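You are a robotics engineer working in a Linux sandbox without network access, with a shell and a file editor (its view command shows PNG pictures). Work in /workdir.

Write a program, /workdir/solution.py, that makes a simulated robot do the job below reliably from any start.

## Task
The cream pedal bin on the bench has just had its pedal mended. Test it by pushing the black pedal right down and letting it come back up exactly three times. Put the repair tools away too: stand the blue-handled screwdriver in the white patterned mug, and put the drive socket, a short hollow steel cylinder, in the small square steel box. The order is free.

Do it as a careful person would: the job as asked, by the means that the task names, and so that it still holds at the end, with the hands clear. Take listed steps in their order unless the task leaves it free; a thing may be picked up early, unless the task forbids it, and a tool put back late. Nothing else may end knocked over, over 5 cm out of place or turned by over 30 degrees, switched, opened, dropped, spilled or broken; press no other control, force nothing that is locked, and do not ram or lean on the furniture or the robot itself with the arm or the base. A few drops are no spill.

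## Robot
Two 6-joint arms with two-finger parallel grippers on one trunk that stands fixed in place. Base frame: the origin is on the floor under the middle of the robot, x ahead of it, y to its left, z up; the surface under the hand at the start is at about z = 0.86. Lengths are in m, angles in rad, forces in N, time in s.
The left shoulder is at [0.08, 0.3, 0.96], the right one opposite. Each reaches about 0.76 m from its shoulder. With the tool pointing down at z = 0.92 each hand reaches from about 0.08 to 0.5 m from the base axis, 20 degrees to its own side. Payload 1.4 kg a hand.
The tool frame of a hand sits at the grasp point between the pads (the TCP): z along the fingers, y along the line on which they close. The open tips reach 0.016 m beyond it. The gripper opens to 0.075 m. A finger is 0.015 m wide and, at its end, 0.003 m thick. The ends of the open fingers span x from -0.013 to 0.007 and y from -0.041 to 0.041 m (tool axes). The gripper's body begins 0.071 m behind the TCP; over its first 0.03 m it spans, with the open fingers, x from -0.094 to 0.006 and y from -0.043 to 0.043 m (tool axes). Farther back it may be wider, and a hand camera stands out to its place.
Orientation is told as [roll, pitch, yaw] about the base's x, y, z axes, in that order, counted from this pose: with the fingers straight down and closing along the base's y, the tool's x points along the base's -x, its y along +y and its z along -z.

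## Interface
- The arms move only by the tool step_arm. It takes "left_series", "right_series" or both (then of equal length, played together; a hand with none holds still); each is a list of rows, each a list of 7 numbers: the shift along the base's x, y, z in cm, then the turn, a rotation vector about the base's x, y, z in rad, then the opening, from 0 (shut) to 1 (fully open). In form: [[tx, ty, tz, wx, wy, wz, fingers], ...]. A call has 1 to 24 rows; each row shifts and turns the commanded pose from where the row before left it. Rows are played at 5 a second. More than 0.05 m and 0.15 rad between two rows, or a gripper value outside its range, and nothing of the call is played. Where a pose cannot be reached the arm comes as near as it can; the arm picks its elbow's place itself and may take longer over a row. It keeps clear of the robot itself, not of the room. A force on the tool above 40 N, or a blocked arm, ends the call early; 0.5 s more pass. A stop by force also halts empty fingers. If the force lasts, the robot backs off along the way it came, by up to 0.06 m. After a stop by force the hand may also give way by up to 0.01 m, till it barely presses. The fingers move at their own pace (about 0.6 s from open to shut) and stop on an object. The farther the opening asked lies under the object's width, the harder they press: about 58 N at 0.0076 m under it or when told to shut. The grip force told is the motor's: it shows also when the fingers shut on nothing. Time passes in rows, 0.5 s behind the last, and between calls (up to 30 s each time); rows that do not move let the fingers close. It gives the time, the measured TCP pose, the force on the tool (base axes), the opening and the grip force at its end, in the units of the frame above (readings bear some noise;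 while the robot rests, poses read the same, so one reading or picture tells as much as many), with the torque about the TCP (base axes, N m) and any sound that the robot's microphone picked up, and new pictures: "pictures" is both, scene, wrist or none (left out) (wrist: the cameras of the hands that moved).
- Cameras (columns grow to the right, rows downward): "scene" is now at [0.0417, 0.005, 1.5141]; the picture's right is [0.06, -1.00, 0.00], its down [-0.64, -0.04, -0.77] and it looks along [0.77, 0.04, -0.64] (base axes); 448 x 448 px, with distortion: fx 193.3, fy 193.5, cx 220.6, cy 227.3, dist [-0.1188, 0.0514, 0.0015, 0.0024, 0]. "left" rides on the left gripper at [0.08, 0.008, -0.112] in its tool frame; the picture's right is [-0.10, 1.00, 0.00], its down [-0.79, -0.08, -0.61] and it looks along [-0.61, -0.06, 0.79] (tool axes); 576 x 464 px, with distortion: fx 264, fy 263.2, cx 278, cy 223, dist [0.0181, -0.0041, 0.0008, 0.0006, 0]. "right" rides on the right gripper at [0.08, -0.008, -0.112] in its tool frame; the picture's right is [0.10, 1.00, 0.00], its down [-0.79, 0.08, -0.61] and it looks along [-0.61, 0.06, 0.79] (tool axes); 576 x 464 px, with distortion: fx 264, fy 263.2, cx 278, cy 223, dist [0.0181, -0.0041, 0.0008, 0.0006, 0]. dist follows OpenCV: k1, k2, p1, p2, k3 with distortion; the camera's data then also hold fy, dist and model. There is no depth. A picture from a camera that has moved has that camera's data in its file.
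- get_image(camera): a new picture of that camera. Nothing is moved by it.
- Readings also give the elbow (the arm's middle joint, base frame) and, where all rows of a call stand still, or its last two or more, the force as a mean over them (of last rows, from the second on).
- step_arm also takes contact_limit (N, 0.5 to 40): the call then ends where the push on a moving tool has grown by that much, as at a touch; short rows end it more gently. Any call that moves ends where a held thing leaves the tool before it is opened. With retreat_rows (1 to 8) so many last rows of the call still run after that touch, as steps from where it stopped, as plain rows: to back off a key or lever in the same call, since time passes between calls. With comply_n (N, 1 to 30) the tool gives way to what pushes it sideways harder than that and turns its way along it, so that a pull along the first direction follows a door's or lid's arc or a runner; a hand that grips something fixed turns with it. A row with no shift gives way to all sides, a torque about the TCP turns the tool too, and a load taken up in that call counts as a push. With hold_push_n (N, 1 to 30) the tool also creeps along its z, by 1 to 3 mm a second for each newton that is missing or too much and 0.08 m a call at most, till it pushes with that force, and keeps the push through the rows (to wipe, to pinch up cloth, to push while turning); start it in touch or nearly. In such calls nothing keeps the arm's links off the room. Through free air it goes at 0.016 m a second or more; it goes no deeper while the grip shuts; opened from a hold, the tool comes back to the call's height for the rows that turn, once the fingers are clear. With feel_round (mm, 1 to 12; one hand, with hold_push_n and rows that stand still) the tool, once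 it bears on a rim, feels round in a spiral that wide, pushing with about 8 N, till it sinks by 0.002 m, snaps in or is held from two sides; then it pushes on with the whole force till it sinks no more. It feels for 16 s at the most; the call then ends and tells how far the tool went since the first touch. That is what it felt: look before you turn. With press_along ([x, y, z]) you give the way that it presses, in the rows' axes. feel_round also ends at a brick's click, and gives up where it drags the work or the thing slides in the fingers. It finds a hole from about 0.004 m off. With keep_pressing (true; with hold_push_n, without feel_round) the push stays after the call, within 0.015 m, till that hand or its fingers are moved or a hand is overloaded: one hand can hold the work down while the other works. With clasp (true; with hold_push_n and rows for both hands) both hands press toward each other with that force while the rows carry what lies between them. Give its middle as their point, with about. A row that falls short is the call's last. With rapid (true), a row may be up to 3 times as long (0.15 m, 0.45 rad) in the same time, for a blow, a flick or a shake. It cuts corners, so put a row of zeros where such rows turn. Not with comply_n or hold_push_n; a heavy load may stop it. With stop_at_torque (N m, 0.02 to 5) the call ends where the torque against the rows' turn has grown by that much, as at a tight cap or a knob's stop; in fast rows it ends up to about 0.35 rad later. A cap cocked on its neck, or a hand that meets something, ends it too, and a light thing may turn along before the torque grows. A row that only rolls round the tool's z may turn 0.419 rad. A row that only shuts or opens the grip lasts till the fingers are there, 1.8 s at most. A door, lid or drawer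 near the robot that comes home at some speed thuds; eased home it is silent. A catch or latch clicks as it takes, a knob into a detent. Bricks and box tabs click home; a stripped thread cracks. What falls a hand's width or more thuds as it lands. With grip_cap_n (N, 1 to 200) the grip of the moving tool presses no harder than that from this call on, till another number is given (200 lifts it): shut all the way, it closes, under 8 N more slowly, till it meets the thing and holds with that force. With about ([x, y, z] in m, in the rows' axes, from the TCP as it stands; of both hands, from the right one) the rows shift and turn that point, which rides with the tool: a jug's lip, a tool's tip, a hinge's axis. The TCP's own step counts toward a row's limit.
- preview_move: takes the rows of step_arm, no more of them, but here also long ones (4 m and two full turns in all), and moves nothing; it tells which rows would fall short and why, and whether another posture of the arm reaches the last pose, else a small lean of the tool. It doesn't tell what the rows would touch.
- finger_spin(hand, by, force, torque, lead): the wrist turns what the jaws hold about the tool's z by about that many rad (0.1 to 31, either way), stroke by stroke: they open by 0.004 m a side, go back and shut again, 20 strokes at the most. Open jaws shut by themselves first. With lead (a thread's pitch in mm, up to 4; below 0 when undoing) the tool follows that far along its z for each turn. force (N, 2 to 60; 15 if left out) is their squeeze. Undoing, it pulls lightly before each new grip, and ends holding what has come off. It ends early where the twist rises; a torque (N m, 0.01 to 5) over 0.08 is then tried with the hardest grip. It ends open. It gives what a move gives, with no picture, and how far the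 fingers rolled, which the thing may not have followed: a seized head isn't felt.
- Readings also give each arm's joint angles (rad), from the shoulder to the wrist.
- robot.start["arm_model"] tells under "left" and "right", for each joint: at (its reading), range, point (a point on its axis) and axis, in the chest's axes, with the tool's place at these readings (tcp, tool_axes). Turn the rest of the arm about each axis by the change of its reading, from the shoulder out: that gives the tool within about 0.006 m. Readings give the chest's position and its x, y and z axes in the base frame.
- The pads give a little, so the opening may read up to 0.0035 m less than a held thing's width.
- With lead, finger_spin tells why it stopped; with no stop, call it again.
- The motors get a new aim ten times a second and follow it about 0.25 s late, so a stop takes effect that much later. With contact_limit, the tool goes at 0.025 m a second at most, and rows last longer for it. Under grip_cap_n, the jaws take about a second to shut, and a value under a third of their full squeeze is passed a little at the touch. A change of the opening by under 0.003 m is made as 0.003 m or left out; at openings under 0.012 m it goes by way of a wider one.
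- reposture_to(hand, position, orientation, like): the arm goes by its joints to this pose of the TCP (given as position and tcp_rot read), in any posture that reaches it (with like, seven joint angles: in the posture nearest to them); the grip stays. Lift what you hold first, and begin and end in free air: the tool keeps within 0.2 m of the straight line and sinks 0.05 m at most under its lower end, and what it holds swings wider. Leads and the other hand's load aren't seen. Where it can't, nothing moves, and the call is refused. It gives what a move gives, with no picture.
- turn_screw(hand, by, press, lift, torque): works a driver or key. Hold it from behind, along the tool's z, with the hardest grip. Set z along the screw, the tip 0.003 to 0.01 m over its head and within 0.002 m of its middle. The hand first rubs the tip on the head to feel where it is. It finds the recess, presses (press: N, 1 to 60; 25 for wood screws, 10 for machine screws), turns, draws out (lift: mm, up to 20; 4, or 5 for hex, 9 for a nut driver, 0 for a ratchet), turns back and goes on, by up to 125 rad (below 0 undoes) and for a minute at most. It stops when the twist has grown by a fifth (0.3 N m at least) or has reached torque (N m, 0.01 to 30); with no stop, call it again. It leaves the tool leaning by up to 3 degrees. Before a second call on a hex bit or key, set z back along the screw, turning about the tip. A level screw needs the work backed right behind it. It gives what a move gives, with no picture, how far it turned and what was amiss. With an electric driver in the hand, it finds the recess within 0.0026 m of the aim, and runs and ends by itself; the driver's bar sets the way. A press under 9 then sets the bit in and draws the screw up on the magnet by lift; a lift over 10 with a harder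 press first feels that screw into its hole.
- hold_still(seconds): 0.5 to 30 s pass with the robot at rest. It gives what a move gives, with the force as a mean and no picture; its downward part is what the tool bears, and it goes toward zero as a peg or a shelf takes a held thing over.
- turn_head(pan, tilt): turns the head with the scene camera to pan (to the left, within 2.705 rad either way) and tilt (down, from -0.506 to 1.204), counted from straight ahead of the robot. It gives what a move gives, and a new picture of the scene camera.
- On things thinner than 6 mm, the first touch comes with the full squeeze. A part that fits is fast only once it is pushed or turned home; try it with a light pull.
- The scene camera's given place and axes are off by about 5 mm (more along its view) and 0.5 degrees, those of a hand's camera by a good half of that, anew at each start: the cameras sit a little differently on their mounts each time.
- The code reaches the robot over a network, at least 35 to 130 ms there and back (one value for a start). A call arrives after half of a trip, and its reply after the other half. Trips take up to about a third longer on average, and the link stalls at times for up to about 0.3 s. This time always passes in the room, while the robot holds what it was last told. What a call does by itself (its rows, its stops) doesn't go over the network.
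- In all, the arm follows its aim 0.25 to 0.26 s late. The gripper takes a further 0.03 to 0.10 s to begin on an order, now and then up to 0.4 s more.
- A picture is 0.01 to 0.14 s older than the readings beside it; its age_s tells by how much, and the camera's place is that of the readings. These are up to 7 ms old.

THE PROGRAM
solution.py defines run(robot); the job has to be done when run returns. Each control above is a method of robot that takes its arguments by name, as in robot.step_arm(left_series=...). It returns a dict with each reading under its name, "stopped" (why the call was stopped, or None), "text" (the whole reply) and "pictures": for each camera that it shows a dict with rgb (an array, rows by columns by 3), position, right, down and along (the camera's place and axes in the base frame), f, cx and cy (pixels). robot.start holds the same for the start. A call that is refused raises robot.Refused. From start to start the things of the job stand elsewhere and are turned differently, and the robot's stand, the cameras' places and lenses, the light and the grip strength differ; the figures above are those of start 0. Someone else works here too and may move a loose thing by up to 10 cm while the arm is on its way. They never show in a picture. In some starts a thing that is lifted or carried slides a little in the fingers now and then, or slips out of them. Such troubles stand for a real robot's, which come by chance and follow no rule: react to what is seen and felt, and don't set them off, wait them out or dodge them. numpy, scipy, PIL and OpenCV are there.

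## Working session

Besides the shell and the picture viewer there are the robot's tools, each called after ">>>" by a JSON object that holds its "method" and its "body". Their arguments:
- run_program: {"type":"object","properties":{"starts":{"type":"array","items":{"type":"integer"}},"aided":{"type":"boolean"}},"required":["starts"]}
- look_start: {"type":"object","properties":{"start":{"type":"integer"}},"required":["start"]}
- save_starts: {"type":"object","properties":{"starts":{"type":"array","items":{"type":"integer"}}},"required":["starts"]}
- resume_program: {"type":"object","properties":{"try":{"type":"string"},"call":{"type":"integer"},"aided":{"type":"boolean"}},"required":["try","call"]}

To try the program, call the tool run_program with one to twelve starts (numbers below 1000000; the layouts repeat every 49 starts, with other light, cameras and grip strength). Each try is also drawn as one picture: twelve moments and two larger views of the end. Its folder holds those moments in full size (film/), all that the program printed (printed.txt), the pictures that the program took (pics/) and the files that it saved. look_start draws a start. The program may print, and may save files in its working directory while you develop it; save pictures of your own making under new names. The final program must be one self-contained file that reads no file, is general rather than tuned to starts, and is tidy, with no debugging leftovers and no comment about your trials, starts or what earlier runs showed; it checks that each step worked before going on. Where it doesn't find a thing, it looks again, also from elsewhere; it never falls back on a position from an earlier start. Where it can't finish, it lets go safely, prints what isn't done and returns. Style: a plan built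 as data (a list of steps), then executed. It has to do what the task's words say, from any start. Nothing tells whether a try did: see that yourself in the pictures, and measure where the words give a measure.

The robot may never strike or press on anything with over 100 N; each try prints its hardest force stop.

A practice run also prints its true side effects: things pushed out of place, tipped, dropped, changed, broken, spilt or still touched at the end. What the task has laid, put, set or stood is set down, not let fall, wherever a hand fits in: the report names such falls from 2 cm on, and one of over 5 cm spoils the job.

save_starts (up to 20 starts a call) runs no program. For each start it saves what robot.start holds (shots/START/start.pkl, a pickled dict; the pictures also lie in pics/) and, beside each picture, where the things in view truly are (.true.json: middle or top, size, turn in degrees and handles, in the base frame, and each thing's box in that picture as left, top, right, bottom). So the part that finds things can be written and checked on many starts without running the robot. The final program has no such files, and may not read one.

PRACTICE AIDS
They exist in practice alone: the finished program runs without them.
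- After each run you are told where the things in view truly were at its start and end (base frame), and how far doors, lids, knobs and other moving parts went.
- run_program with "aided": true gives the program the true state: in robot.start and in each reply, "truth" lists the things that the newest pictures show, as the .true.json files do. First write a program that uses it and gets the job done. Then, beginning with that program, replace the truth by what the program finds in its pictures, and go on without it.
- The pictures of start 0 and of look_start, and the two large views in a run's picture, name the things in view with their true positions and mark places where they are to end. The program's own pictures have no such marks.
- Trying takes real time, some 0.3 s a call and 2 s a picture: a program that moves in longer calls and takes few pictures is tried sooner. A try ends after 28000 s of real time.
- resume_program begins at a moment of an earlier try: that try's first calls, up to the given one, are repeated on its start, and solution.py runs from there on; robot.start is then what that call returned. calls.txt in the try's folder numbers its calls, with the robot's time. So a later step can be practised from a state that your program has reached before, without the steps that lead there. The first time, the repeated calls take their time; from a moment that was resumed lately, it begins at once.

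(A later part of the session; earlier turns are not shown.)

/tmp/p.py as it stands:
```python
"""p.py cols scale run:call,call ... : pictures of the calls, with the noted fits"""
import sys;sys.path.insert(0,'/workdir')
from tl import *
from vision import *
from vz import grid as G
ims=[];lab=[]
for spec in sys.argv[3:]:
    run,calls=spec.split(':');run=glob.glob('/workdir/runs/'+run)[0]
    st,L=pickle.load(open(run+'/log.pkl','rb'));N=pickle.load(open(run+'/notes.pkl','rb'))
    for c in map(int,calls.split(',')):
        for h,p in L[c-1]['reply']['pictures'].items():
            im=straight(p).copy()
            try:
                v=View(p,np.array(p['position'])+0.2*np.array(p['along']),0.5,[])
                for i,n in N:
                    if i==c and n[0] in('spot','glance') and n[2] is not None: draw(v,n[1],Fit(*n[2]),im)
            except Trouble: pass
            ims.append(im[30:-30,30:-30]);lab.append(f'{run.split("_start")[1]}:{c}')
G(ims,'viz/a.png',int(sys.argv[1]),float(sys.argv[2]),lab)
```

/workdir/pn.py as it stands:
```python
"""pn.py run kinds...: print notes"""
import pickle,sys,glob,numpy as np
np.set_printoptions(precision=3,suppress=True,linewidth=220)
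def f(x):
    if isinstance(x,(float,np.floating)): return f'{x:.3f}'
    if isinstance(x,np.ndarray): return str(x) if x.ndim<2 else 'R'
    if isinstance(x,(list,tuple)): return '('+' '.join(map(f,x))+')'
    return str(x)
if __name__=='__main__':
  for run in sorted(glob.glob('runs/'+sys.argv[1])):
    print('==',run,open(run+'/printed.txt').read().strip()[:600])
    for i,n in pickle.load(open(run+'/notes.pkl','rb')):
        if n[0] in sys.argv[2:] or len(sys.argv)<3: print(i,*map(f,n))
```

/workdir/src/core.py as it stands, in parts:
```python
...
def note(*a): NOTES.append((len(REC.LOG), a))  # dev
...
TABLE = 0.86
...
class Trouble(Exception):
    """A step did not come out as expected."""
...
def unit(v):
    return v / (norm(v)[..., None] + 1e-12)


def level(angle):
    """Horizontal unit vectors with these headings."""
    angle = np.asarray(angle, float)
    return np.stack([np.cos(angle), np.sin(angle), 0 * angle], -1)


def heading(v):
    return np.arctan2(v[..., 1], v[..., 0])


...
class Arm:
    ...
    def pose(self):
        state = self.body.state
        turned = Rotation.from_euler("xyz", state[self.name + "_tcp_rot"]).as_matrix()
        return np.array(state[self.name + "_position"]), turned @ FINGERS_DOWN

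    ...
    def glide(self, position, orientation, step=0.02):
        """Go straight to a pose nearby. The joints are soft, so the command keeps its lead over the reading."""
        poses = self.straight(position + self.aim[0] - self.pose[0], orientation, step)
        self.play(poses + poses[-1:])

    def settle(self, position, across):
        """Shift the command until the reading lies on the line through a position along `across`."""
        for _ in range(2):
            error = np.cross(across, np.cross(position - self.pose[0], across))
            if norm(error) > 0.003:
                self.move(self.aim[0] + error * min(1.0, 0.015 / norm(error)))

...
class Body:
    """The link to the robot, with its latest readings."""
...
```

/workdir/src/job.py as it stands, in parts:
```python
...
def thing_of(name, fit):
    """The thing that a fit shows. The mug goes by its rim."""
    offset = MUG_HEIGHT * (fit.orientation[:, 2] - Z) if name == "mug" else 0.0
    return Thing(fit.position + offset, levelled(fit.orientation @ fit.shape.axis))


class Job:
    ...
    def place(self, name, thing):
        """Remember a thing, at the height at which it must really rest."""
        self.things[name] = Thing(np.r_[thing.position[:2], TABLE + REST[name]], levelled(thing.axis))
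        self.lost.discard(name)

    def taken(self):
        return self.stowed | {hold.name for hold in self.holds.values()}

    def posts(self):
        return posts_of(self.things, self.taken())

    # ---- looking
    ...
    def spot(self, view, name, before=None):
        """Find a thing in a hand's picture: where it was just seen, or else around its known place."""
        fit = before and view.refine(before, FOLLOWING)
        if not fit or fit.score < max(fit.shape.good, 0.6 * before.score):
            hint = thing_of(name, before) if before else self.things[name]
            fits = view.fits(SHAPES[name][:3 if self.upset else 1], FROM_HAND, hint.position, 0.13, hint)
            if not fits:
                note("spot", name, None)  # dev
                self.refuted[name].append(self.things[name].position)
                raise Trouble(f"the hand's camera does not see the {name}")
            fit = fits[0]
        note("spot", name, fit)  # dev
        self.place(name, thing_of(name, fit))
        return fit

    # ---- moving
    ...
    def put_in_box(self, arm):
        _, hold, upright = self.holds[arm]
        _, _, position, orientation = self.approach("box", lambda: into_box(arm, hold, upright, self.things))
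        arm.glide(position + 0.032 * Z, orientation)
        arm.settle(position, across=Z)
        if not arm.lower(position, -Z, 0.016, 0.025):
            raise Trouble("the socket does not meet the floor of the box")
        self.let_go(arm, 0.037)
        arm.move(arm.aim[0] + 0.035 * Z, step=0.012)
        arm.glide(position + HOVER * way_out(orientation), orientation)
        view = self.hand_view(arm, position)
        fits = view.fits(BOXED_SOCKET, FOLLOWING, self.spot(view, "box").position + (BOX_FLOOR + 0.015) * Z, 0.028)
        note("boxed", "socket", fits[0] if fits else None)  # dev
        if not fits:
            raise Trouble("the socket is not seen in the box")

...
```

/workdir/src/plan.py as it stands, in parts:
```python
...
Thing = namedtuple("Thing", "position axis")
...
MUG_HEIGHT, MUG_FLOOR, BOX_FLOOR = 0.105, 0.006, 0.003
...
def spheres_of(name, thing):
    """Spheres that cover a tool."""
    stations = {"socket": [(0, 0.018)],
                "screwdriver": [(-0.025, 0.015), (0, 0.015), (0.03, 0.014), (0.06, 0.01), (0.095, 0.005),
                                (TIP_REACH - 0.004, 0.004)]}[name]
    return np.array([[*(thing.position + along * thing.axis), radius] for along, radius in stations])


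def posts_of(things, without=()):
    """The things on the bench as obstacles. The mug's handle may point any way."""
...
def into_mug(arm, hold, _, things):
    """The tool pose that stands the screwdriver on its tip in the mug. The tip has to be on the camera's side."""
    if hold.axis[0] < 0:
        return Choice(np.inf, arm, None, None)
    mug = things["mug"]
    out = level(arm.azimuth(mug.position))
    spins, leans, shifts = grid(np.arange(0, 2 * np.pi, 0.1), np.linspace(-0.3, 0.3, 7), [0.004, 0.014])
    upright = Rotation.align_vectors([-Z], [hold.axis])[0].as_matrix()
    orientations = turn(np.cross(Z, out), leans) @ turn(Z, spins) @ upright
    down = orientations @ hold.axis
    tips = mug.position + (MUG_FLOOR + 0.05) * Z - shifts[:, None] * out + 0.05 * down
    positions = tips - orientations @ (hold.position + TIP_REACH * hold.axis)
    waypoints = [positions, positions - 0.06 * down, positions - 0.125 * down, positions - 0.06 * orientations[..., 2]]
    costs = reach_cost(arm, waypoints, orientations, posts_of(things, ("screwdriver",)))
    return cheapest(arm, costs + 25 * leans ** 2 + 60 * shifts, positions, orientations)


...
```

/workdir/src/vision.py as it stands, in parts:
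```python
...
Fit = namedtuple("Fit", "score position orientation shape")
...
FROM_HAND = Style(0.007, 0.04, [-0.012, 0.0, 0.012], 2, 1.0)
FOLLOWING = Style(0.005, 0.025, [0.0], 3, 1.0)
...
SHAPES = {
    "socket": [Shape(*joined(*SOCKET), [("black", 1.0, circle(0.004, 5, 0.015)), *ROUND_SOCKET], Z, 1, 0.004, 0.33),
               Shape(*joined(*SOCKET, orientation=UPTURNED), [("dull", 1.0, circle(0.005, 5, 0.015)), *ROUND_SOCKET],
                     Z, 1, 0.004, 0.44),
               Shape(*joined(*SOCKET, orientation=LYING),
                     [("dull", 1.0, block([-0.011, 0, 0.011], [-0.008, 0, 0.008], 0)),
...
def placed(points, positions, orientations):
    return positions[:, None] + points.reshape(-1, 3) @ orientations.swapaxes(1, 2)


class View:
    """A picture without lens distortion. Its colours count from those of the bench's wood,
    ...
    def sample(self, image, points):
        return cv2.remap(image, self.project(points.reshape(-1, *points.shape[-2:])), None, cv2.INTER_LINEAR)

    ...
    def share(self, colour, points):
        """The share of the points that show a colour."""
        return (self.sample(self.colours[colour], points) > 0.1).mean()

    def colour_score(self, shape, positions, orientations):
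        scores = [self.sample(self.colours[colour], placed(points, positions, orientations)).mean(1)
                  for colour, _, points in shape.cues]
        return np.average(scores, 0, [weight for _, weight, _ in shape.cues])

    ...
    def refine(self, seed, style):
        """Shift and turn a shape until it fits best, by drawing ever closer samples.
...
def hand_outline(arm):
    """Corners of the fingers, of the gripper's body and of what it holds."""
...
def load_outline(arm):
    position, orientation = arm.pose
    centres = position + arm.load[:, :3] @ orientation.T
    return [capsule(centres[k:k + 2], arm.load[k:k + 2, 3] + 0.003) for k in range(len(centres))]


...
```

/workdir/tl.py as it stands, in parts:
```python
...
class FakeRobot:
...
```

View /workdir/viz/a.png

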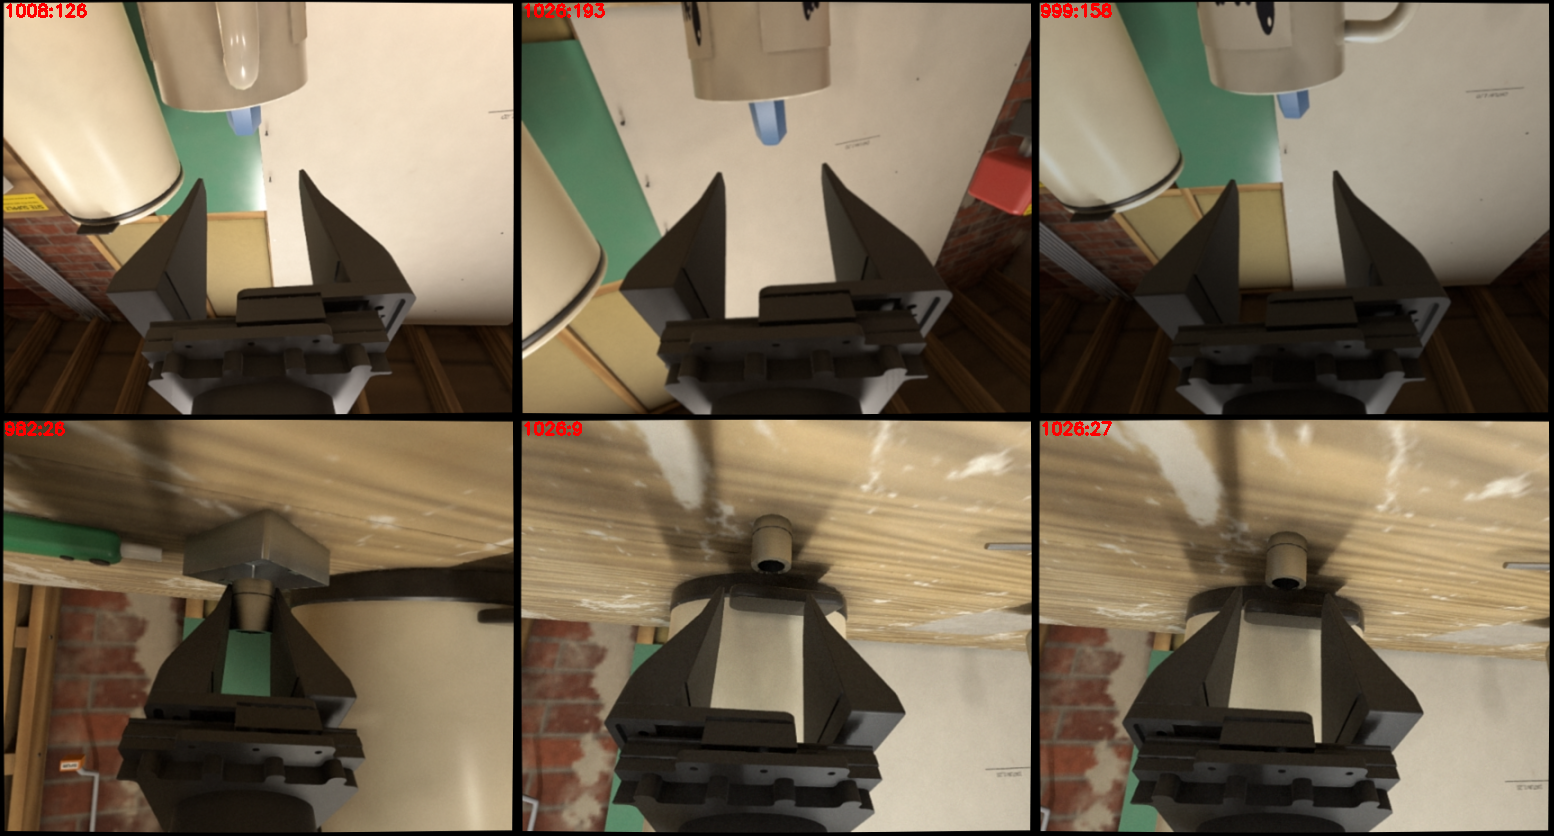

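```bash
cd /workdir && export OMP_NUM_THREADS=1 OPENBLAS_NUM_THREADS=1 && cat tl.py && cat > /tmp/q1.py <<'EOF'
import sys;sys.path.insert(0,'/workdir')
from tl import *
from job import *
np.set_printoptions(precision=3,suppress=True,linewidth=220)
def load(run):
    run=glob.glob('/workdir/runs/'+run)[0]
    st,L=pickle.load(open(run+'/log.pkl','rb'));N=pickle.load(open(run+'/notes.pkl','rb'));return st,L,N
def state_at(st,L,c):
    s=dict(st)
    for e in L[:c]: s.update(e['reply'])
    return s
if __name__=='__main__':
  for run,c in (('029_start1026',9),('029_start1026',27),('029_start982',26)):
    st,L,N=load(run)
    prev=[(i,n) for i,n in N if n[0]=='spot' and i<c][-1]
    name=prev[1][1];f=prev[1][2];before=Fit(f[0],f[1],f[2],SHAPES[name][f[3]])
    h,p=next(iter(L[c-1]['reply']['pictures'].items()))
    arm=[a for a in Body(FakeRobot(state_at(st,L,c))).arms if a.name==h][0]
    if name=='box':
        hold=[n for i,n in N if n[0]=='grasp' and i<c][-1][-1];arm.load=spheres_of('socket',Thing(hold[0]*[1,0,1],hold[1]))
    v=View(p,before.position,0.1,hand_outline(arm)+load_outline(arm))
    fit=v.refine(before,FOLLOWING)
    col=v.colour_score(fit.shape,fit.position[None],fit.orientation[None])
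    print(run,c,name,'before',prev[0],before.score,before.position,'now',fit.score,fit.position,'col',col,[v.sample(v.colours[k],placed(pts,fit.position[None],fit.orientation[None])).mean() for k,_,pts in fit.shape.cues], 'elev',unit(v.origin-fit.position)[2])
EOF
python /tmp/q1.py; python pn.py '029_start1026' spot glance | head -40
```

```text
"""true layouts as Things"""
import sys;sys.path[:0]=['/workdir','/workdir/src']
from plan import *
import json,pickle,glob,os
def from_truth(L):
    T={}
    for t in L:
        n=t['name']
        if 'top' in t and 'goal' not in n:
            if 'mug' in n: T['mug']=Thing(np.r_[t['top'][:2],TABLE],Z)
            if 'back box' in n: T['box']=Thing(np.r_[t['top'][:2],TABLE],level(np.radians(t['yaw'])))
        if 'centre' not in t: continue
        c=np.array(t['centre']);d=level(np.radians(t.get('yaw',0)))
        if n=='pedal':
            ax=np.array(t['axis']);T['pedal']=Thing(np.r_[c[:2],0.904],unit(np.array([ax[1],-ax[0],0])))
        elif 'screwdriver' in n and 'goal' not in n: T['screwdriver']=Thing(c-d*(TIP_REACH-0.085),d)
        elif 'socket' in n and 'goal' not in n: T['socket']=Thing(c,Z if t['tilt']<30 or t['tilt']>150 else d)
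        elif 'back box' in n: T['box']=Thing(np.r_[c[:2],TABLE],d)
        elif 'patterned mug' in n: T['mug']=Thing(np.r_[(c-0.0193*d)[:2],TABLE],Z)
    return T
def layout(s):
    L=[]
    for c in ['scene','left','right']: L+=json.load(open(f'/workdir/shots/{s%49}/pics/000_{c}.true.json'))['things']
    for f in glob.glob(f'/workdir/extra/{s%49}.json'): L+=json.load(open(f))
    return from_truth(L)
def load(run):
    """list of (tag, camera name, picture, merged state) of a run"""
    st,L=pickle.load(open(f'{run}/log.pkl','rb'));state=dict(st);out=[]
    for e in L:
        state={**state,**e['reply']}
        for h,p in (e['reply'].get('pictures') or {}).items(): out.append((e['tag'],h,p,state))
    return out
class FakeRobot:
    def __init__(s,st): s.start=st
def hidden_by_arms(st,origin,pts):
    b=Body(FakeRobot(st));d=unit(np.asarray(pts)-origin)
    for a in b.arms:
        q=a.inverse(*a.pose)[0];p,R,e,w=a.forward(q)
        C=np.vstack([np.linspace(a.base,e,6),np.linspace(e,w,8),np.linspace(w,p-0.1*R[:,2]-0.04*R[:,0],5),p+FINGER_SPHERES[:,:3]@R.T,p+BODY_SPHERES[:,:3]@R.T])-origin
        if (norm(np.cross(C[:,None],d[None]))<0.052).any(): return True
    return False
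def draw(v,name,fit,im,col=(255,0,0),k=1):
    from vision import SHAPES
    E=v.outline(fit.shape if fit.shape is not None and not isinstance(fit.shape,int) else SHAPES[name][fit.shape or 0],fit.position,fit.orientation)
    for a,b in (v.project(fit.position+E@fit.orientation.T)+0.5)*k-0.5: cv2.line(im,tuple((a*16).astype(int).tolist()),tuple((b*16).astype(int).tolist()),col,1,cv2.LINE_AA,4)
def straight(p,k=1):
    h,w=p['rgb'].shape[:2];K=np.array([[p['f'],0,p['cx']],[0,p['fy'],p['cy']],[0,0,1]])
    m=cv2.initUndistortRectifyMap(K,np.array(p['dist'],float),None,K+np.outer([30,30,0],Z),(w+60,h+60),cv2.CV_32FC1)
    return cv2.resize(cv2.remap(p['rgb'],*m,cv2.INTER_LINEAR),None,fx=k,fy=k,interpolation=cv2.INTER_CUBIC)
029_start1026 9 socket before 7 0.37646910087283847 [0.502 0.072 0.883] now 0.31244302400367324 [0.498 0.071 0.883] col [0.53] [np.float32(1.0), np.float32(-0.18251655), np.float32(0.62702835)] elev 0.4810262946521453
029_start1026 27 socket before 25 0.4265252616649058 [0.502 0.072 0.882] now 0.2777822555516672 [0.498 0.071 0.884] col [0.48] [np.float32(1.0), np.float32(-0.398907), np.float32(0.7960995)] elev 0.4367971957860331
029_start982 26 box before 24 0.35894055467276736 [ 0.702 -0.159  0.844] now 0.1277808730581073 [ 0.705 -0.156  0.848] col [0.294] [np.float32(0.49095902), np.float32(0.013009225)] elev 0.380460225278019
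== runs/029_start1026 put the socket in the box: the hand's camera does not see the socket
put the socket in the box: the hand's camera does not see the socket
stand the screwdriver in the mug: the screwdriver is not seen in the mug
stand the screwdriver in the mug: no hand can grasp the screwdriver
stand the screwdriver in the mug: no hand can grasp the screwdriver
stand the screwdriver in the mug: no hand can grasp the screwdriver
stand the screwdriver in the mug: no hand can grasp the screwdriver
Not done: stand the screwdriver in the mug
4 glance pedal (0.482 [0.542 0.101 0.904] R 0)
4 glance mug (0.180 [0.54  0.458 0.86 ] R 0)
4 glance screwdriver (0.561 [0.435 0.344 0.873] R 0)
4 glance box (0.412 [ 0.461 -0.183  0.86 ] R 0)
4 glance socket (0.444 [0.496 0.079 0.875] R 0)
5 glance pedal (0.483 [0.542 0.101 0.904] R 0)
5 glance mug (0.172 [0.541 0.457 0.86 ] R 0)
5 glance screwdriver (0.564 [0.436 0.343 0.872] R 0)
5 glance box (0.403 [ 0.461 -0.183  0.86 ] R 0)
5 glance socket (0.427 [0.497 0.079 0.875] R 0)
7 spot socket (0.376 [0.502 0.072 0.883] R 0)
9 spot socket None
13 glance pedal (0.485 [0.542 0.101 0.904] R 0)
13 glance mug (0.175 [0.54  0.458 0.86 ] R 0)
13 glance screwdriver (0.564 [0.436 0.343 0.872] R 0)
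13 glance box (0.410 [ 0.461 -0.183  0.86 ] R 0)
13 glance socket None
15 glance pedal (0.498 [0.539 0.102 0.904] R 0)
15 glance mug (0.187 [0.539 0.455 0.86 ] R 0)
15 glance screwdriver (0.578 [0.431 0.342 0.872] R 0)
15 glance box (0.405 [ 0.457 -0.184  0.86 ] R 0)
15 glance socket None
17 glance pedal (0.474 [0.546 0.098 0.904] R 0)
17 glance mug (0.207 [0.543 0.462 0.86 ] R 0)
17 glance screwdriver (0.624 [0.438 0.344 0.872] R 0)
17 glance box (0.412 [ 0.465 -0.184  0.86 ] R 0)
17 glance socket None
19 spot socket (0.501 [0.538 0.037 0.86 ] R 1)
22 spot socket (0.628 [0.508 0.083 0.875] R 0)
25 spot socket (0.427 [0.502 0.072 0.882] R 0)
27 spot socket None
32 glance pedal (0.469 [0.543 0.101 0.904] R 0)
```

```bash
cd /workdir && ls runs/029_start982 && cat /tmp/bias.py | head -40; export OMP_NUM_THREADS=1; python /tmp/p.py 3 0.9 '029_start1026:19,22' '029_start982:24' '029_start985:24,26' 2>&1 | tail -3; python pn.py '029_start98*' spot lower boxed grasp | grep -v -e pedal -e mug -e screw | head -70
```

```text
calls.txt
film
film.png
log.pkl
notes.pkl
pics
printed.txt
solution.py
import sys;sys.path.insert(0,'/workdir')
from tl import *
from vision import *
from multiprocessing import Pool
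np.set_printoptions(precision=1,suppress=True,linewidth=200)
def one(run):
    st,L=pickle.load(open(run+'/log.pkl','rb'));N=pickle.load(open(run+'/notes.pkl','rb'));S=[dict(st)]
    for e in L: S.append({**S[-1],**e['reply']})
    sp=[(i,n[2]) for i,n in N if n[0]=='spot'][:2];z=sp[1][1][1][2]+[n[2] for i,n in N if n[0]=='higher'][0]
    V=[]
    for i,f in sp:
        (h,p),=L[i-1]['reply']['pictures'].items();a=Body(FakeRobot(S[i])).arms[h=='right'];V.append(View(p,f[1],0.1,hand_outline(a)))
    out=[]
    for r,o in((0.009,1),(0.0086,1),(0.0083,1),(0.0086,0.98)):
        sh=SHAPES['socket'][0];e,n=joined(solid(ROUND*o,SOCKET_PROFILE,0.002),marking(circle(0.0132*o,28,-0.0075),ROUND),marking(circle(r,56,0.015),Z))
        sh=sh._replace(edges=e,normals=n);t=Thing(np.r_[sp[0][1][1][:2],0.875],Z)
        f=V[0].fits([sh],FROM_HAND,t.position,0.13,t)[0];g=V[1].refine(f,FOLLOWING)
        out.append([1000*(f.position[2]-z),1000*(g.position[2]-z),100*f.score,100*g.score])
    return out
cv2.setNumThreads(0)
R=np.array(Pool(2).map(one,sorted(glob.glob('runs/028*'))));print(R.mean(0));print(R.std(0))
== runs/029_start982 put the socket in the box: the hand's camera does not see the box
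All done.
6 spot socket (0.562 [ 0.533 -0.104  0.862] R 0)
8 spot socket (0.526 [ 0.534 -0.103  0.863] R 0)
10 lower 0.006 0.004 0.009
11 lower 0.006 -0.001 0.002
12 lower 0.006 0.001 -0.003
13 lower 0.006 0.006 -0.003
14 lower 0.006 0.006 -0.004
18 grasp socket [ 0.531 -0.105  0.872] [ 0.53  -0.106  0.869] [ 0.522 -0.108  0.866] ([0.    0.    0.001] [-0.663 -0.001 -0.748])
24 spot box (0.359 [ 0.702 -0.159  0.844] R 0)
26 spot box None
30 lower 0.011 0.005 0.026
31 lower 0.006 0.002 0.021
32 lower 0.006 0.003 0.018
33 lower 0.006 0.002 0.015
34 lower 0.006 0.001 0.010
35 lower 0.006 -0.001 0.002
36 lower 0.006 0.001 -0.003
37 lower 0.006 0.002 -0.007
38 lower 0.006 0.005 -0.007
39 lower 0.006 0.006 -0.008
45 spot socket (0.542 [ 0.539 -0.102  0.864] R 0)
47 spot socket (0.530 [ 0.541 -0.101  0.863] R 0)
51 lower 0.006 0.004 0.009
52 lower 0.006 0.001 0.004
53 lower 0.006 -0.001 -0.003
54 lower 0.006 0.004 -0.005
55 lower 0.006 0.006 -0.005
59 grasp socket [ 0.538 -0.103  0.873] [ 0.534 -0.104  0.868] [ 0.528 -0.105  0.866] ([-0.002 -0.     0.003] [-0.708 -0.002 -0.706])
65 spot box (0.308 [ 0.704 -0.159  0.844] R 0)
67 spot box (0.203 [ 0.707 -0.16   0.848] R 0)
69 lower 0.026 0.006 0.016
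70 lower 0.006 -0.000 0.009
71 lower 0.006 0.003 0.006
72 lower 0.006 0.005 0.005
73 lower 0.006 0.006 0.005
78 spot box (0.271 [ 0.705 -0.157  0.845] R 0)
78 boxed socket (0.562 [ 0.722 -0.154  0.867] R 1)
86 lower 0.006 0.003 0.015
87 lower 0.006 0.001 0.010
88 lower 0.006 0.001 0.005
89 lower 0.006 0.005 0.004
90 lower 0.006 0.006 0.004
104 lower 0.006 0.004 0.009
105 lower 0.006 -0.002 0.001
106 lower 0.006 0.006 0.001
107 lower 0.006 0.006 0.001
121 lower 0.006 0.003 0.008
122 lower 0.006 0.002 0.003
123 lower 0.006 0.006 0.003
124 lower 0.006 0.005 0.002
139 lower 0.006 -0.000 0.008
140 lower 0.006 0.001 0.003
141 lower 0.006 0.004 0.001
142 lower 0.006 0.006 0.001
156 lower 0.030 0.001 0.089
157 lower 0.030 0.000 0.059
158 lower 0.030 0.000 0.029
159 lower 0.016 -0.000 0.013
160 lower 0.006 0.000 0.007
161 lower 0.006 -0.001 0.001
162 lower 0.006 0.002 -0.003
163 lower 0.006 0.006 -0.003
164 lower 0.006 0.006 -0.004
== runs/029_start985 All done.
7 spot socket (0.613 [ 0.496 -0.31   0.879] R 0)
9 spot socket (0.557 [ 0.496 -0.309  0.878] R 0)
11 lower 0.006 0.002 0.008
12 lower 0.006 -0.000 0.001
```

View /workdir/viz/a.png

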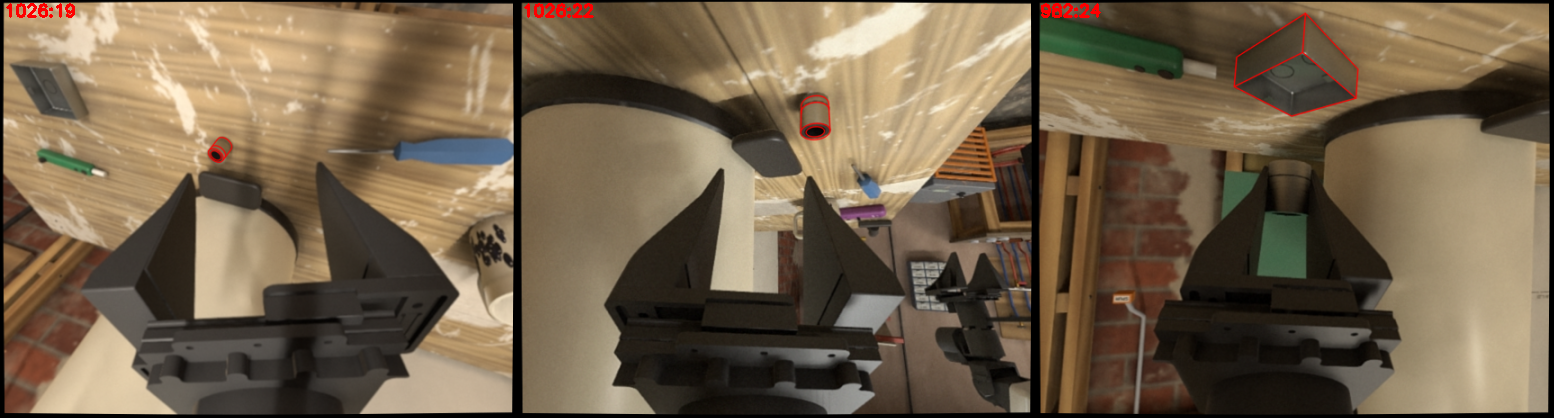

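```bash
cd /workdir && export OMP_NUM_THREADS=1 OPENBLAS_NUM_THREADS=1 && cat > /tmp/bx.py <<'EOF'
import sys;sys.path.insert(0,'/tmp')
from q1 import *
np.set_printoptions(precision=0,suppress=True,linewidth=220)
for run in sorted(sum([glob.glob('/workdir/runs/'+p) for p in sys.argv[1:]],[])):
    try: st,L,N=load(run.split('/')[-1])
    except Exception as e: continue
    b=[(i,n) for i,n in N if n[0]=='boxed' and n[2]]
    if not b: continue
    c=b[0][0];sock=b[0][1][2][1]
    sp=[(i,n[2]) for i,n in N if n[0]=='spot' and n[1]=='box' and i<=c and n[2]][-3:]
    lo=[(i,n) for i,n in N if n[0]=='lower' and i<c][-1]
    g=[(i,n) for i,n in N if n[0]=='grasp' and i<c][-1];hold=g[1][-1]
    h=next(iter(L[c-1]['reply']['pictures']))
    A=lambda k:[a for a in Body(FakeRobot(state_at(st,L,k))).arms if a.name==h][0]
    arm=A(lo[0]+1);p,R=arm.pose
    out=level(heading(R[:,2]));side=np.cross(Z,out);B=np.array([out,side,Z])*1000
    rel=p+R@(hold[0]*[1,0,1])
    hi=[n[2] for i,n in N if n[0]=='higher' and i<c][-1:]
    print(run.split('/')[-1].ljust(14),'sock-box(seen)',B@(sock-sp[2][1][1]),'release-near',B@(rel-sp[1][1][1]),'near-hover',B@(sp[1][1][1]-sp[0][1][1]),'after-hover',B@(sp[2][1][1]-sp[0][1][1]),'left',round(1000*lo[1][3]),'tilt',round(np.degrees(np.arccos(-R[2,2]))),'hold',1000*hold[0],'hi',np.round(1000*np.array(hi)))
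EOF
python /tmp/bx.py '02[0-9]*'
```

```text
Traceback (most recent call last):
  File "/tmp/bx.py", line 7, in <module>
    b=[(i,n) for i,n in N if n[0]=='boxed' and n[2]]
                                               ~^^^
IndexError: list index out of range
```

```bash
cd /workdir && export OMP_NUM_THREADS=1 OPENBLAS_NUM_THREADS=1 && sed -i "s/n\[0\]=='boxed' and n\[2\]/n[0]=='boxed' and len(n)>2 and n[2]/" /tmp/bx.py && python /tmp/bx.py '02[0-9]*'; ls runs | cut -d_ -f1 | uniq -c | tr '\n' ' '
```

```text
029_start1008  sock-box(seen) [10. -4. 21.] release-near [13. -3. 21.] near-hover [-0. -0.  1.] after-hover [ 4.  0. -0.] left 3 tilt 34 hold [-0.  1.  3.] hi [0.]
029_start1013  sock-box(seen) [ 9. -3. 23.] release-near [ 6. -2. 25.] near-hover [1. 4. 0.] after-hover [ 1.  1. -0.] left 7 tilt 34 hold [-1.  1.  3.] hi [3.]
029_start1024  sock-box(seen) [ 7. -2. 20.] release-near [ 2.  1. 24.] near-hover [ 0. -0.  1.] after-hover [-4.  4.  3.] left 5 tilt 13 hold [-5.  1.  4.] hi [1.]
029_start1026  sock-box(seen) [14. -5. 23.] release-near [14. -1. 20.] near-hover [-1. -0. -1.] after-hover [-0. -1. -3.] left 2 tilt 46 hold [-2.  0.  3.] hi [-0.]
029_start982   sock-box(seen) [17.  0. 22.] release-near [11.  1. 23.] near-hover [ 3. -1.  4.] after-hover [2. 2. 1.] left 5 tilt 54 hold [-2. -0.  3.] hi [4.]
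029_start985   sock-box(seen) [15. -2. 22.] release-near [ 5.  1. 29.] near-hover [ 7. -0. -3.] after-hover [-11.   3. -22.] left 11 tilt 49 hold [-0. -1.  3.] hi [3.]
029_start996   sock-box(seen) [ 1. -2. 26.] release-near [ 2. -1. 28.] near-hover [0. 3. 1.] after-hover [-0. -2.  1.] left 10 tilt 21 hold [-3.  0.  5.] hi [9.]
029_start999   sock-box(seen) [ 5.  1. 22.] release-near [16. -1. 24.] near-hover [-1.  1. -2.] after-hover [ 2. -1. -0.] left 6 tilt 42 hold [-1. -0.  1.] hi [5.]
      1 004       1 005       1 006       1 007       1 008       1 009       2 010       1 011       8 012       1 013       1 014       4 015       4 016       1 017       4 018       4 019       1 020       8 021       5 024       6 025       8 026       5 027      12 028       8 029 
```

```bash
cd /workdir && export OMP_NUM_THREADS=1 OPENBLAS_NUM_THREADS=1 && cat > /tmp/bx2.py <<'EOF'
import sys;sys.path.insert(0,'/tmp')
from q1 import *
np.set_printoptions(precision=0,suppress=True,linewidth=220)
for run in sorted(sum([glob.glob('/workdir/runs/'+p) for p in sys.argv[1:]],[])):
    st,L,N=load(run.split('/')[-1])
    b=[(i,n) for i,n in N if n[0]=='boxed' and len(n)>2 and n[2]]
    if not b: continue
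    c=b[0][0]
    sp=[(i,n[2]) for i,n in N if n[0]=='spot' and n[1]=='box' and i<=c and n[2]][-3:]
    g=[(i,n) for i,n in N if n[0]=='grasp' and i<c][-1];hold=g[1][-1]
    h=next(iter(L[c-1]['reply']['pictures']))
    A=lambda k:[a for a in Body(FakeRobot(state_at(st,L,k))).arms if a.name==h][0]
    R0=A(sp[1][0]).pose[1];out=level(heading(R0[:,2]));B=np.array([out,np.cross(Z,out),Z])*1000
    print(run.split('/')[-1])
    for k in range(sp[1][0],c-2):
        p,R=A(k).pose;e=L[k-1];cmd=np.array(e['args'][h+'_series'])[:,:3].sum(0)/100 if e['control']=='step_arm' else 0*Z
        print('  ',k,'cmd',B@cmd,'sock',B@(p+R@(hold[0]*[1,0,1])-sp[1][1][1]),'tilt %.1f'%np.degrees(np.arccos(-R[2,2])),'op',A(k).opening)
EOF
python /tmp/bx2.py '029_start999' '029_start1026' '029_start1008' '029_start985'
```

```text
029_start1008
   27 cmd [0. 0. 0.] sock [-16.   2.  59.] tilt 30.7 op 0.0257
   28 cmd [16. -2. -9.] sock [ 0. -0. 51.] tilt 30.8 op 0.0257
   29 cmd [  0.   0. -24.] sock [ 6. -2. 32.] tilt 31.8 op 0.0257
   30 cmd [ 0.  0. -6.] sock [ 6. -2. 26.] tilt 31.9 op 0.0257
   31 cmd [ 0.  0. -6.] sock [ 7. -3. 21.] tilt 32.0 op 0.0257
   32 cmd [ 0.  0. -6.] sock [10. -3. 21.] tilt 32.8 op 0.0257
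   33 cmd [ 0.  0. -6.] sock [12. -3. 21.] tilt 33.6 op 0.0257
   34 cmd [0. 0. 8.] sock [13. -3. 21.] tilt 33.7 op 0.0257
   35 cmd [0. 0. 0.] sock [13. -4. 21.] tilt 33.8 op 0.0365
029_start1026
   65 cmd [0. 0. 0.] sock [-14.   1.  64.] tilt 43.6 op 0.0256
   66 cmd [ 14.  -1. -14.] sock [-6. -0. 42.] tilt 42.5 op 0.0256
   67 cmd [6. 0. 0.] sock [ 1. -0. 44.] tilt 42.8 op 0.0256
   68 cmd [  0.   0. -16.] sock [ 7. -1. 34.] tilt 43.6 op 0.0256
   69 cmd [ 0.  0. -6.] sock [ 7. -1. 28.] tilt 43.7 op 0.0256
   70 cmd [ 0.  0. -6.] sock [ 7. -1. 21.] tilt 43.6 op 0.0256
   71 cmd [ 0.  0. -6.] sock [10. -1. 20.] tilt 44.9 op 0.0256
   72 cmd [ 0.  0. -6.] sock [14. -2. 20.] tilt 45.9 op 0.0255
   73 cmd [0. 0. 7.] sock [14. -1. 20.] tilt 46.0 op 0.0255
   74 cmd [0. 0. 0.] sock [13. -1. 20.] tilt 45.7 op 0.0365
029_start985
   27 cmd [0. 0. 0.] sock [-24.  -3.  57.] tilt 47.7 op 0.0245
   28 cmd [24.  3. -7.] sock [ 0. -0. 50.] tilt 47.9 op 0.0245
   29 cmd [  0.   0. -22.] sock [ 6.  0. 29.] tilt 49.0 op 0.0243
   30 cmd [ 0.  0. -6.] sock [ 7.  0. 29.] tilt 49.4 op 0.0243
   31 cmd [ 0.  0. -6.] sock [ 9.  0. 29.] tilt 50.3 op 0.0243
   32 cmd [0. 0. 8.] sock [ 5.  1. 29.] tilt 49.1 op 0.0243
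   33 cmd [0. 0. 0.] sock [ 5.  0. 29.] tilt 49.1 op 0.0374
029_start999
   28 cmd [0. 0. 0.] sock [-19.  -2.  62.] tilt 37.7 op 0.0241
   29 cmd [ 19.   2. -12.] sock [ 1. -2. 49.] tilt 37.9 op 0.0241
   30 cmd [  0.   0. -21.] sock [ 5. -1. 33.] tilt 38.7 op 0.0241
   31 cmd [ 0.  0. -6.] sock [ 6. -1. 28.] tilt 38.7 op 0.0241
   32 cmd [ 0.  0. -6.] sock [ 8. -1. 24.] tilt 39.2 op 0.0241
   33 cmd [ 0.  0. -6.] sock [13. -1. 24.] tilt 41.0 op 0.0241
   34 cmd [ 0.  0. -6.] sock [16. -1. 24.] tilt 41.7 op 0.0241
   35 cmd [0. 0. 9.] sock [16. -1. 24.] tilt 41.7 op 0.0241
   36 cmd [0. 0. 0.] sock [15.  0. 25.] tilt 41.6 op 0.0372
```

```bash
cd /workdir && cp -r src /tmp/src_029 && cat /tmp/feas.py && cat /tmp/feas2.py && cat /tmp/rt.py
```

```text
import sys;sys.path.insert(0,'/workdir')
from tl import *
st=pickle.load(open('shots/0/start.pkl','rb'));b=Body(FakeRobot(st))
for s in range(49):
    T=layout(s);c=choose_press(b.arms,T);a=c.arm;q,room=a.inverse(c.position,c.orientation)
    o=f'{s} P{c.cost:.1f} t{np.arccos(-c.orientation[2,2]):.2f} r{room:.2f}'
    for n in ('socket','screwdriver'):
        try: c,d=choose_grasp(b.arms,n,T,4);o+=f' {n[1]}{c.cost:.1f}{"" if d else "R"}'
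        except Trouble as e: o+=f' {n} FAIL'
    print(o,end=' | ' if s%4<3 else '\n')
import sys;sys.path.insert(0,'/workdir')
from tl import *
import es;S=es.head_set()
st=pickle.load(open('shots/0/start.pkl','rb'));b=Body(FakeRobot(st));n='screwdriver'
for s in range(49):
    v,T,_=es.head_view(*S[s][1:],hide=False);edge=es.front_edge(v,T['pedal']);o=f'{s}'
    for k in range(4):
        c,d=choose_grasp(b.arms,n,T,4+3*k);a=c.arm;q,room=a.inverse(c.position,c.orientation)
        gap=a.clearance(q,posts_of(T,(n,)),WORK_OPENING,at_work=True);hold=in_hand(T[n],c.position,c.orientation)
        o+=f' | {a.name[0]} {c.cost:.1f}{"" if d else "R"} along{-hold.position@hold.axis*1000:.0f} pitch{-c.orientation[2,0]:.2f} bank{c.orientation[2,1]:.2f} gap{gap*1000:.0f} room{room:.2f}'
        if d:
            g=into_mug(a,hold,None,T);o+=f' mug{g.cost:.1f} lean{np.arccos(min(1,-(g.orientation@hold.axis)[2])):.1f}';break
        r=choose_relay(b.arms,a,n,hold,c.orientation,T,edge)
        T[n]=Thing(r.position+r.orientation@hold.position,level(heading(r.orientation@hold.axis)))
    if k or c.cost>2.5: print(o)
import sys;sys.path.insert(0,'/workdir')
from tl import *
np.set_printoptions(precision=3,suppress=True,linewidth=200)
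for run in sorted(glob.glob('runs/029*')+glob.glob('runs/026*')):
    st,L=pickle.load(open(run+'/log.pkl','rb'));N=pickle.load(open(run+'/notes.pkl','rb'));S=[dict(st)]
    for e in L: S.append({**S[-1],**e['reply']})
    for k,(i,n) in enumerate(N):
        if n[0]=='grasp': hold=Thing(*n[5])
        if n[0]=='spot' and n[1]=='mug' and n[2]: mug=n[2][1]+MUG_HEIGHT*n[2][2][:,2]
        if n[0]=='choice' and n[1]=='mug':
            h=n[2][1];a=Body(FakeRobot(S[i])).arms[h=='right'];p,R=a.pose;T=[]
            for r in [[0]*7]+L[i]['args'][h+'_series']:
                p=p+np.array(r[:3])/100;R=turn(r[3:6])@R;t=p+R@(hold.position+TIP_REACH*hold.axis)-mug;T.append([norm(t[:2])-0.043,t[2]])
            T=np.array(T);g=T.max(1);print(run[5:],'rim z %.3f'%mug[2],'start',T[0],'closest',T[g.argmin()],'end',T[-1])
```

```bash
cd /workdir && export OMP_NUM_THREADS=1 OPENBLAS_NUM_THREADS=1 && python - <<'EOF'
import re
def sub(f,a,b):
    s=open('src/'+f).read();assert s.count(a)==1,(f,a,s.count(a));open('src/'+f,'w').write(s.replace(a,b))
sub('vision.py','''    def colour_score(self''','''    def window(self, point, reach):
        """Points on a square round a point, face on."""
        sight, steps = unit(point - self.origin), np.linspace(-reach, reach, 25)
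        across = unit(np.cross(sight, Z))
        return point + steps[:, None, None] * across + steps[:, None] * np.cross(across, sight)

    def colour_score(self''')
sub('job.py','''        return posts_of(self.things, self.taken())
''','''        """The obstacles to travel round. They count higher than they are, since a stretched arm sags."""
        return [post._replace(top=post.top + 0.015) for post in posts_of(self.things, self.taken())]
''')
sub('job.py','''        fit = before and view.refine(before, FOLLOWING)
        if not fit or fit.score < max(fit.shape.good, 0.6 * before.score):
            hint = thing_of(name, before) if before else self.things[name]
            fits = view.fits(SHAPES[name][:3 if self.upset else 1], FROM_HAND, hint.position, 0.13, hint)
            if not fits:
                note("spot", name, None)  # dev
                self.refuted[name].append(self.things[name].position)
                raise Trouble(f"the hand's camera does not see the {name}")
            fit = fits[0]
        note("spot", name, fit)  # dev
        self.place(name, thing_of(name, fit))
        return fit
''','''        fits = [fit for fit in [view.refine(before, FOLLOWING)] if fit.score > 0.3 * before.score] if before else []
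        if not fits or fits[0].score < 0.6 * before.score:
            hint = thing_of(name, before) if before else self.things[name]
            fits = view.fits(SHAPES[name][:3 if self.upset else 1], FROM_HAND, hint.position, 0.13, hint) or fits
        note("spot", name, fits[0] if fits else None)  # dev
        if not fits:
            self.refuted[name].append(self.things[name].position)
            raise Trouble(f"the hand's camera does not see the {name}")
        self.place(name, thing_of(name, fits[0]))
        return fits[0]
''')
sub('job.py','''        arm.glide(position + 0.032 * Z, orientation)
        arm.settle(position, across=Z)
''','''        short = position - orientation[:, 2] * [0.014, 0.014, 0]  # the wrist gives outward on the way down
        arm.glide(short + 0.032 * Z, orientation)
        arm.settle(short, across=Z)
''')
sub('plan.py','positions - 0.125 * down','positions - 0.16 * down')
EOF
python /tmp/feas.py; cat > /tmp/bl.py <<'EOF'
import sys;sys.path.insert(0,'/tmp')
from q1 import *
for run in sorted(sum([glob.glob('/workdir/runs/'+p) for p in sys.argv[1:]],[])):
    st,L,N=load(run.split('/')[-1])
    b=[i for i,n in N if n[0]=='blue']
    if not b: continue
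    c=b[0];i,f=[(i,n[2]) for i,n in N if n[0]=='spot' and n[1]=='mug' and i<c][-1]
    (h,p),=L[i-1]['reply']['pictures'].items();v=View(p,f[1],0.1,[])
    mouth=np.r_[f[1][:2],TABLE+MUG_HEIGHT]
    w=View(L[c-1]['reply']['pictures'][h],mouth,0,[],v.wood);o=[w.share('blue',w.window(mouth+0.025*Z,0.05))]
    for k,e in enumerate(L):
        p=(e['reply'].get('pictures') or {}).get('scene')
        if p and e['control']=='get_image' and (k>c or k<6):
            w=View(p,0.55*X+TABLE*Z,0.35,[]);o.append((k,round(w.share('blue',w.window(mouth+0.025*Z,0.05)),3)))
    print(run.split('/')[-1],o[:5])
EOF
python /tmp/bl.py '029*' '026*'
```

```text
0 P4.6 t0.70 r0.42 o0.2 c4.3R | 1 P4.8 t0.70 r0.32 o0.4 c1.4 | 2 P4.9 t0.82 r0.36 o3.0 c2.0 | 3 P4.4 t0.62 r0.49 o0.9 c2.1
4 P4.5 t0.66 r0.46 o0.2 c4.3R | 5 P4.4 t0.54 r0.55 o2.5 c4.2R | 6 P4.2 t0.58 r0.49 o0.2 c5.5R | 7 P5.1 t0.86 r0.28 o0.3 c7.3R
8 P4.5 t0.66 r0.39 o0.3 c4.4R | 9 P4.5 t0.66 r0.46 o0.0 c1.4 | 10 P4.9 t0.58 r0.43 o0.7 c3.6 | 11 P4.6 t0.70 r0.42 o0.0 c4.1R
12 P4.1 t0.54 r0.50 o0.6 c3.1 | 13 P4.4 t0.62 r0.48 o0.7 c7.2R | 14 P4.1 t0.54 r0.52 o0.0 c3.1 | 15 P5.0 t0.66 r0.40 o0.4 c4.5R
16 P4.8 t0.78 r0.38 o1.4 c5.2R | 17 P4.5 t0.66 r0.42 o0.4 c4.4R | 18 P5.1 t0.86 r0.29 o0.2 c4.3R | 19 P6.7 t1.06 r0.24 o7.5 c5.0R
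20 P4.6 t0.70 r0.41 o0.2 c1.9 | 21 P4.5 t0.66 r0.41 o0.2 c1.5 | 22 P3.8 t0.42 r0.57 o0.0 c1.5 | 23 P4.1 t0.54 r0.48 o-0.0 c1.9
24 P4.7 t0.74 r0.39 o0.4 c1.5 | 25 P5.7 t0.86 r0.25 o2.1 c1.1 | 26 P3.2 t0.46 r0.86 o0.1 c0.9 | 27 P3.5 t0.38 r0.77 o0.1 c4.2R
28 P4.7 t0.74 r0.35 o1.1 c4.5 | 29 P5.3 t0.98 r0.27 o0.5 c1.2 | 30 P4.1 t0.54 r0.57 o-0.0 c2.0 | 31 P5.5 t0.58 r0.43 o0.5 c4.1R
32 P4.6 t0.70 r0.37 o0.1 c6.1R | 33 P3.6 t0.42 r0.71 o0.4 c2.1 | 34 P3.7 t0.46 r0.55 o0.1 c1.1 | 35 P5.2 t0.90 r0.29 o0.6 c3.4
36 P5.1 t0.86 r0.30 o0.3 c2.1 | 37 P5.0 t0.74 r0.27 o0.4 c2.7 | 38 P4.5 t0.66 r0.38 o-0.0 c1.5 | 39 P5.2 t0.74 r0.31 o0.5 c1.6
40 P5.2 t0.78 r0.27 o0.3 c2.1 | 41 P5.8 t0.94 r0.22 o0.6 c4.7R | 42 P4.5 t0.66 r0.48 o0.1 c1.5 | 43 P6.8 t1.10 r0.28 o2.0 c2.5
44 P3.2 t0.46 r0.91 o0.1 c1.0 | 45 P4.6 t0.70 r0.40 o0.2 c1.5 | 46 P4.5 t0.82 r0.91 o2.0 c2.5 | 47 P4.2 t0.58 r0.49 o0.4 c1.7
48 P4.0 t0.46 r0.52 o0.3 c4.1R | 026_start0 [np.float64(0.1552), (3, np.float64(0.0)), (4, np.float64(0.0))]
026_start13 [np.float64(0.1024), (3, np.float64(0.0)), (4, np.float64(0.0))]
026_start26 [np.float64(0.1344), (3, np.float64(0.0)), (4, np.float64(0.0))]
026_start27 [np.float64(0.1648), (3, np.float64(0.0)), (4, np.float64(0.0))]
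026_start6 [np.float64(0.2144), (3, np.float64(0.0)), (4, np.float64(0.0))]
026_start7 [np.float64(0.1952), (3, np.float64(0.0)), (4, np.float64(0.0))]
026_start8 [np.float64(0.1664), (3, np.float64(0.0)), (4, np.float64(0.0))]
029_start1008 [np.float64(0.0368), (3, np.float64(0.0)), (4, np.float64(0.0)), (129, np.float64(0.187)), (131, np.float64(0.186))]
029_start1013 [np.float64(0.1072), (2, np.float64(0.0)), (3, np.float64(0.0))]
029_start1024 [np.float64(0.1904), (3, np.float64(0.0)), (4, np.float64(0.0))]
029_start1026 [np.float64(0.0688), (3, np.float64(0.0)), (4, np.float64(0.0)), (196, np.float64(0.184)), (198, np.float64(0.187))]
029_start982 [np.float64(0.1952), (2, np.float64(0.0)), (3, np.float64(0.0))]
029_start985 [np.float64(0.1392), (3, np.float64(0.0)), (4, np.float64(0.0))]
029_start999 [np.float64(0.0272), (3, np.float64(0.0)), (4, np.float64(0.0))]
```

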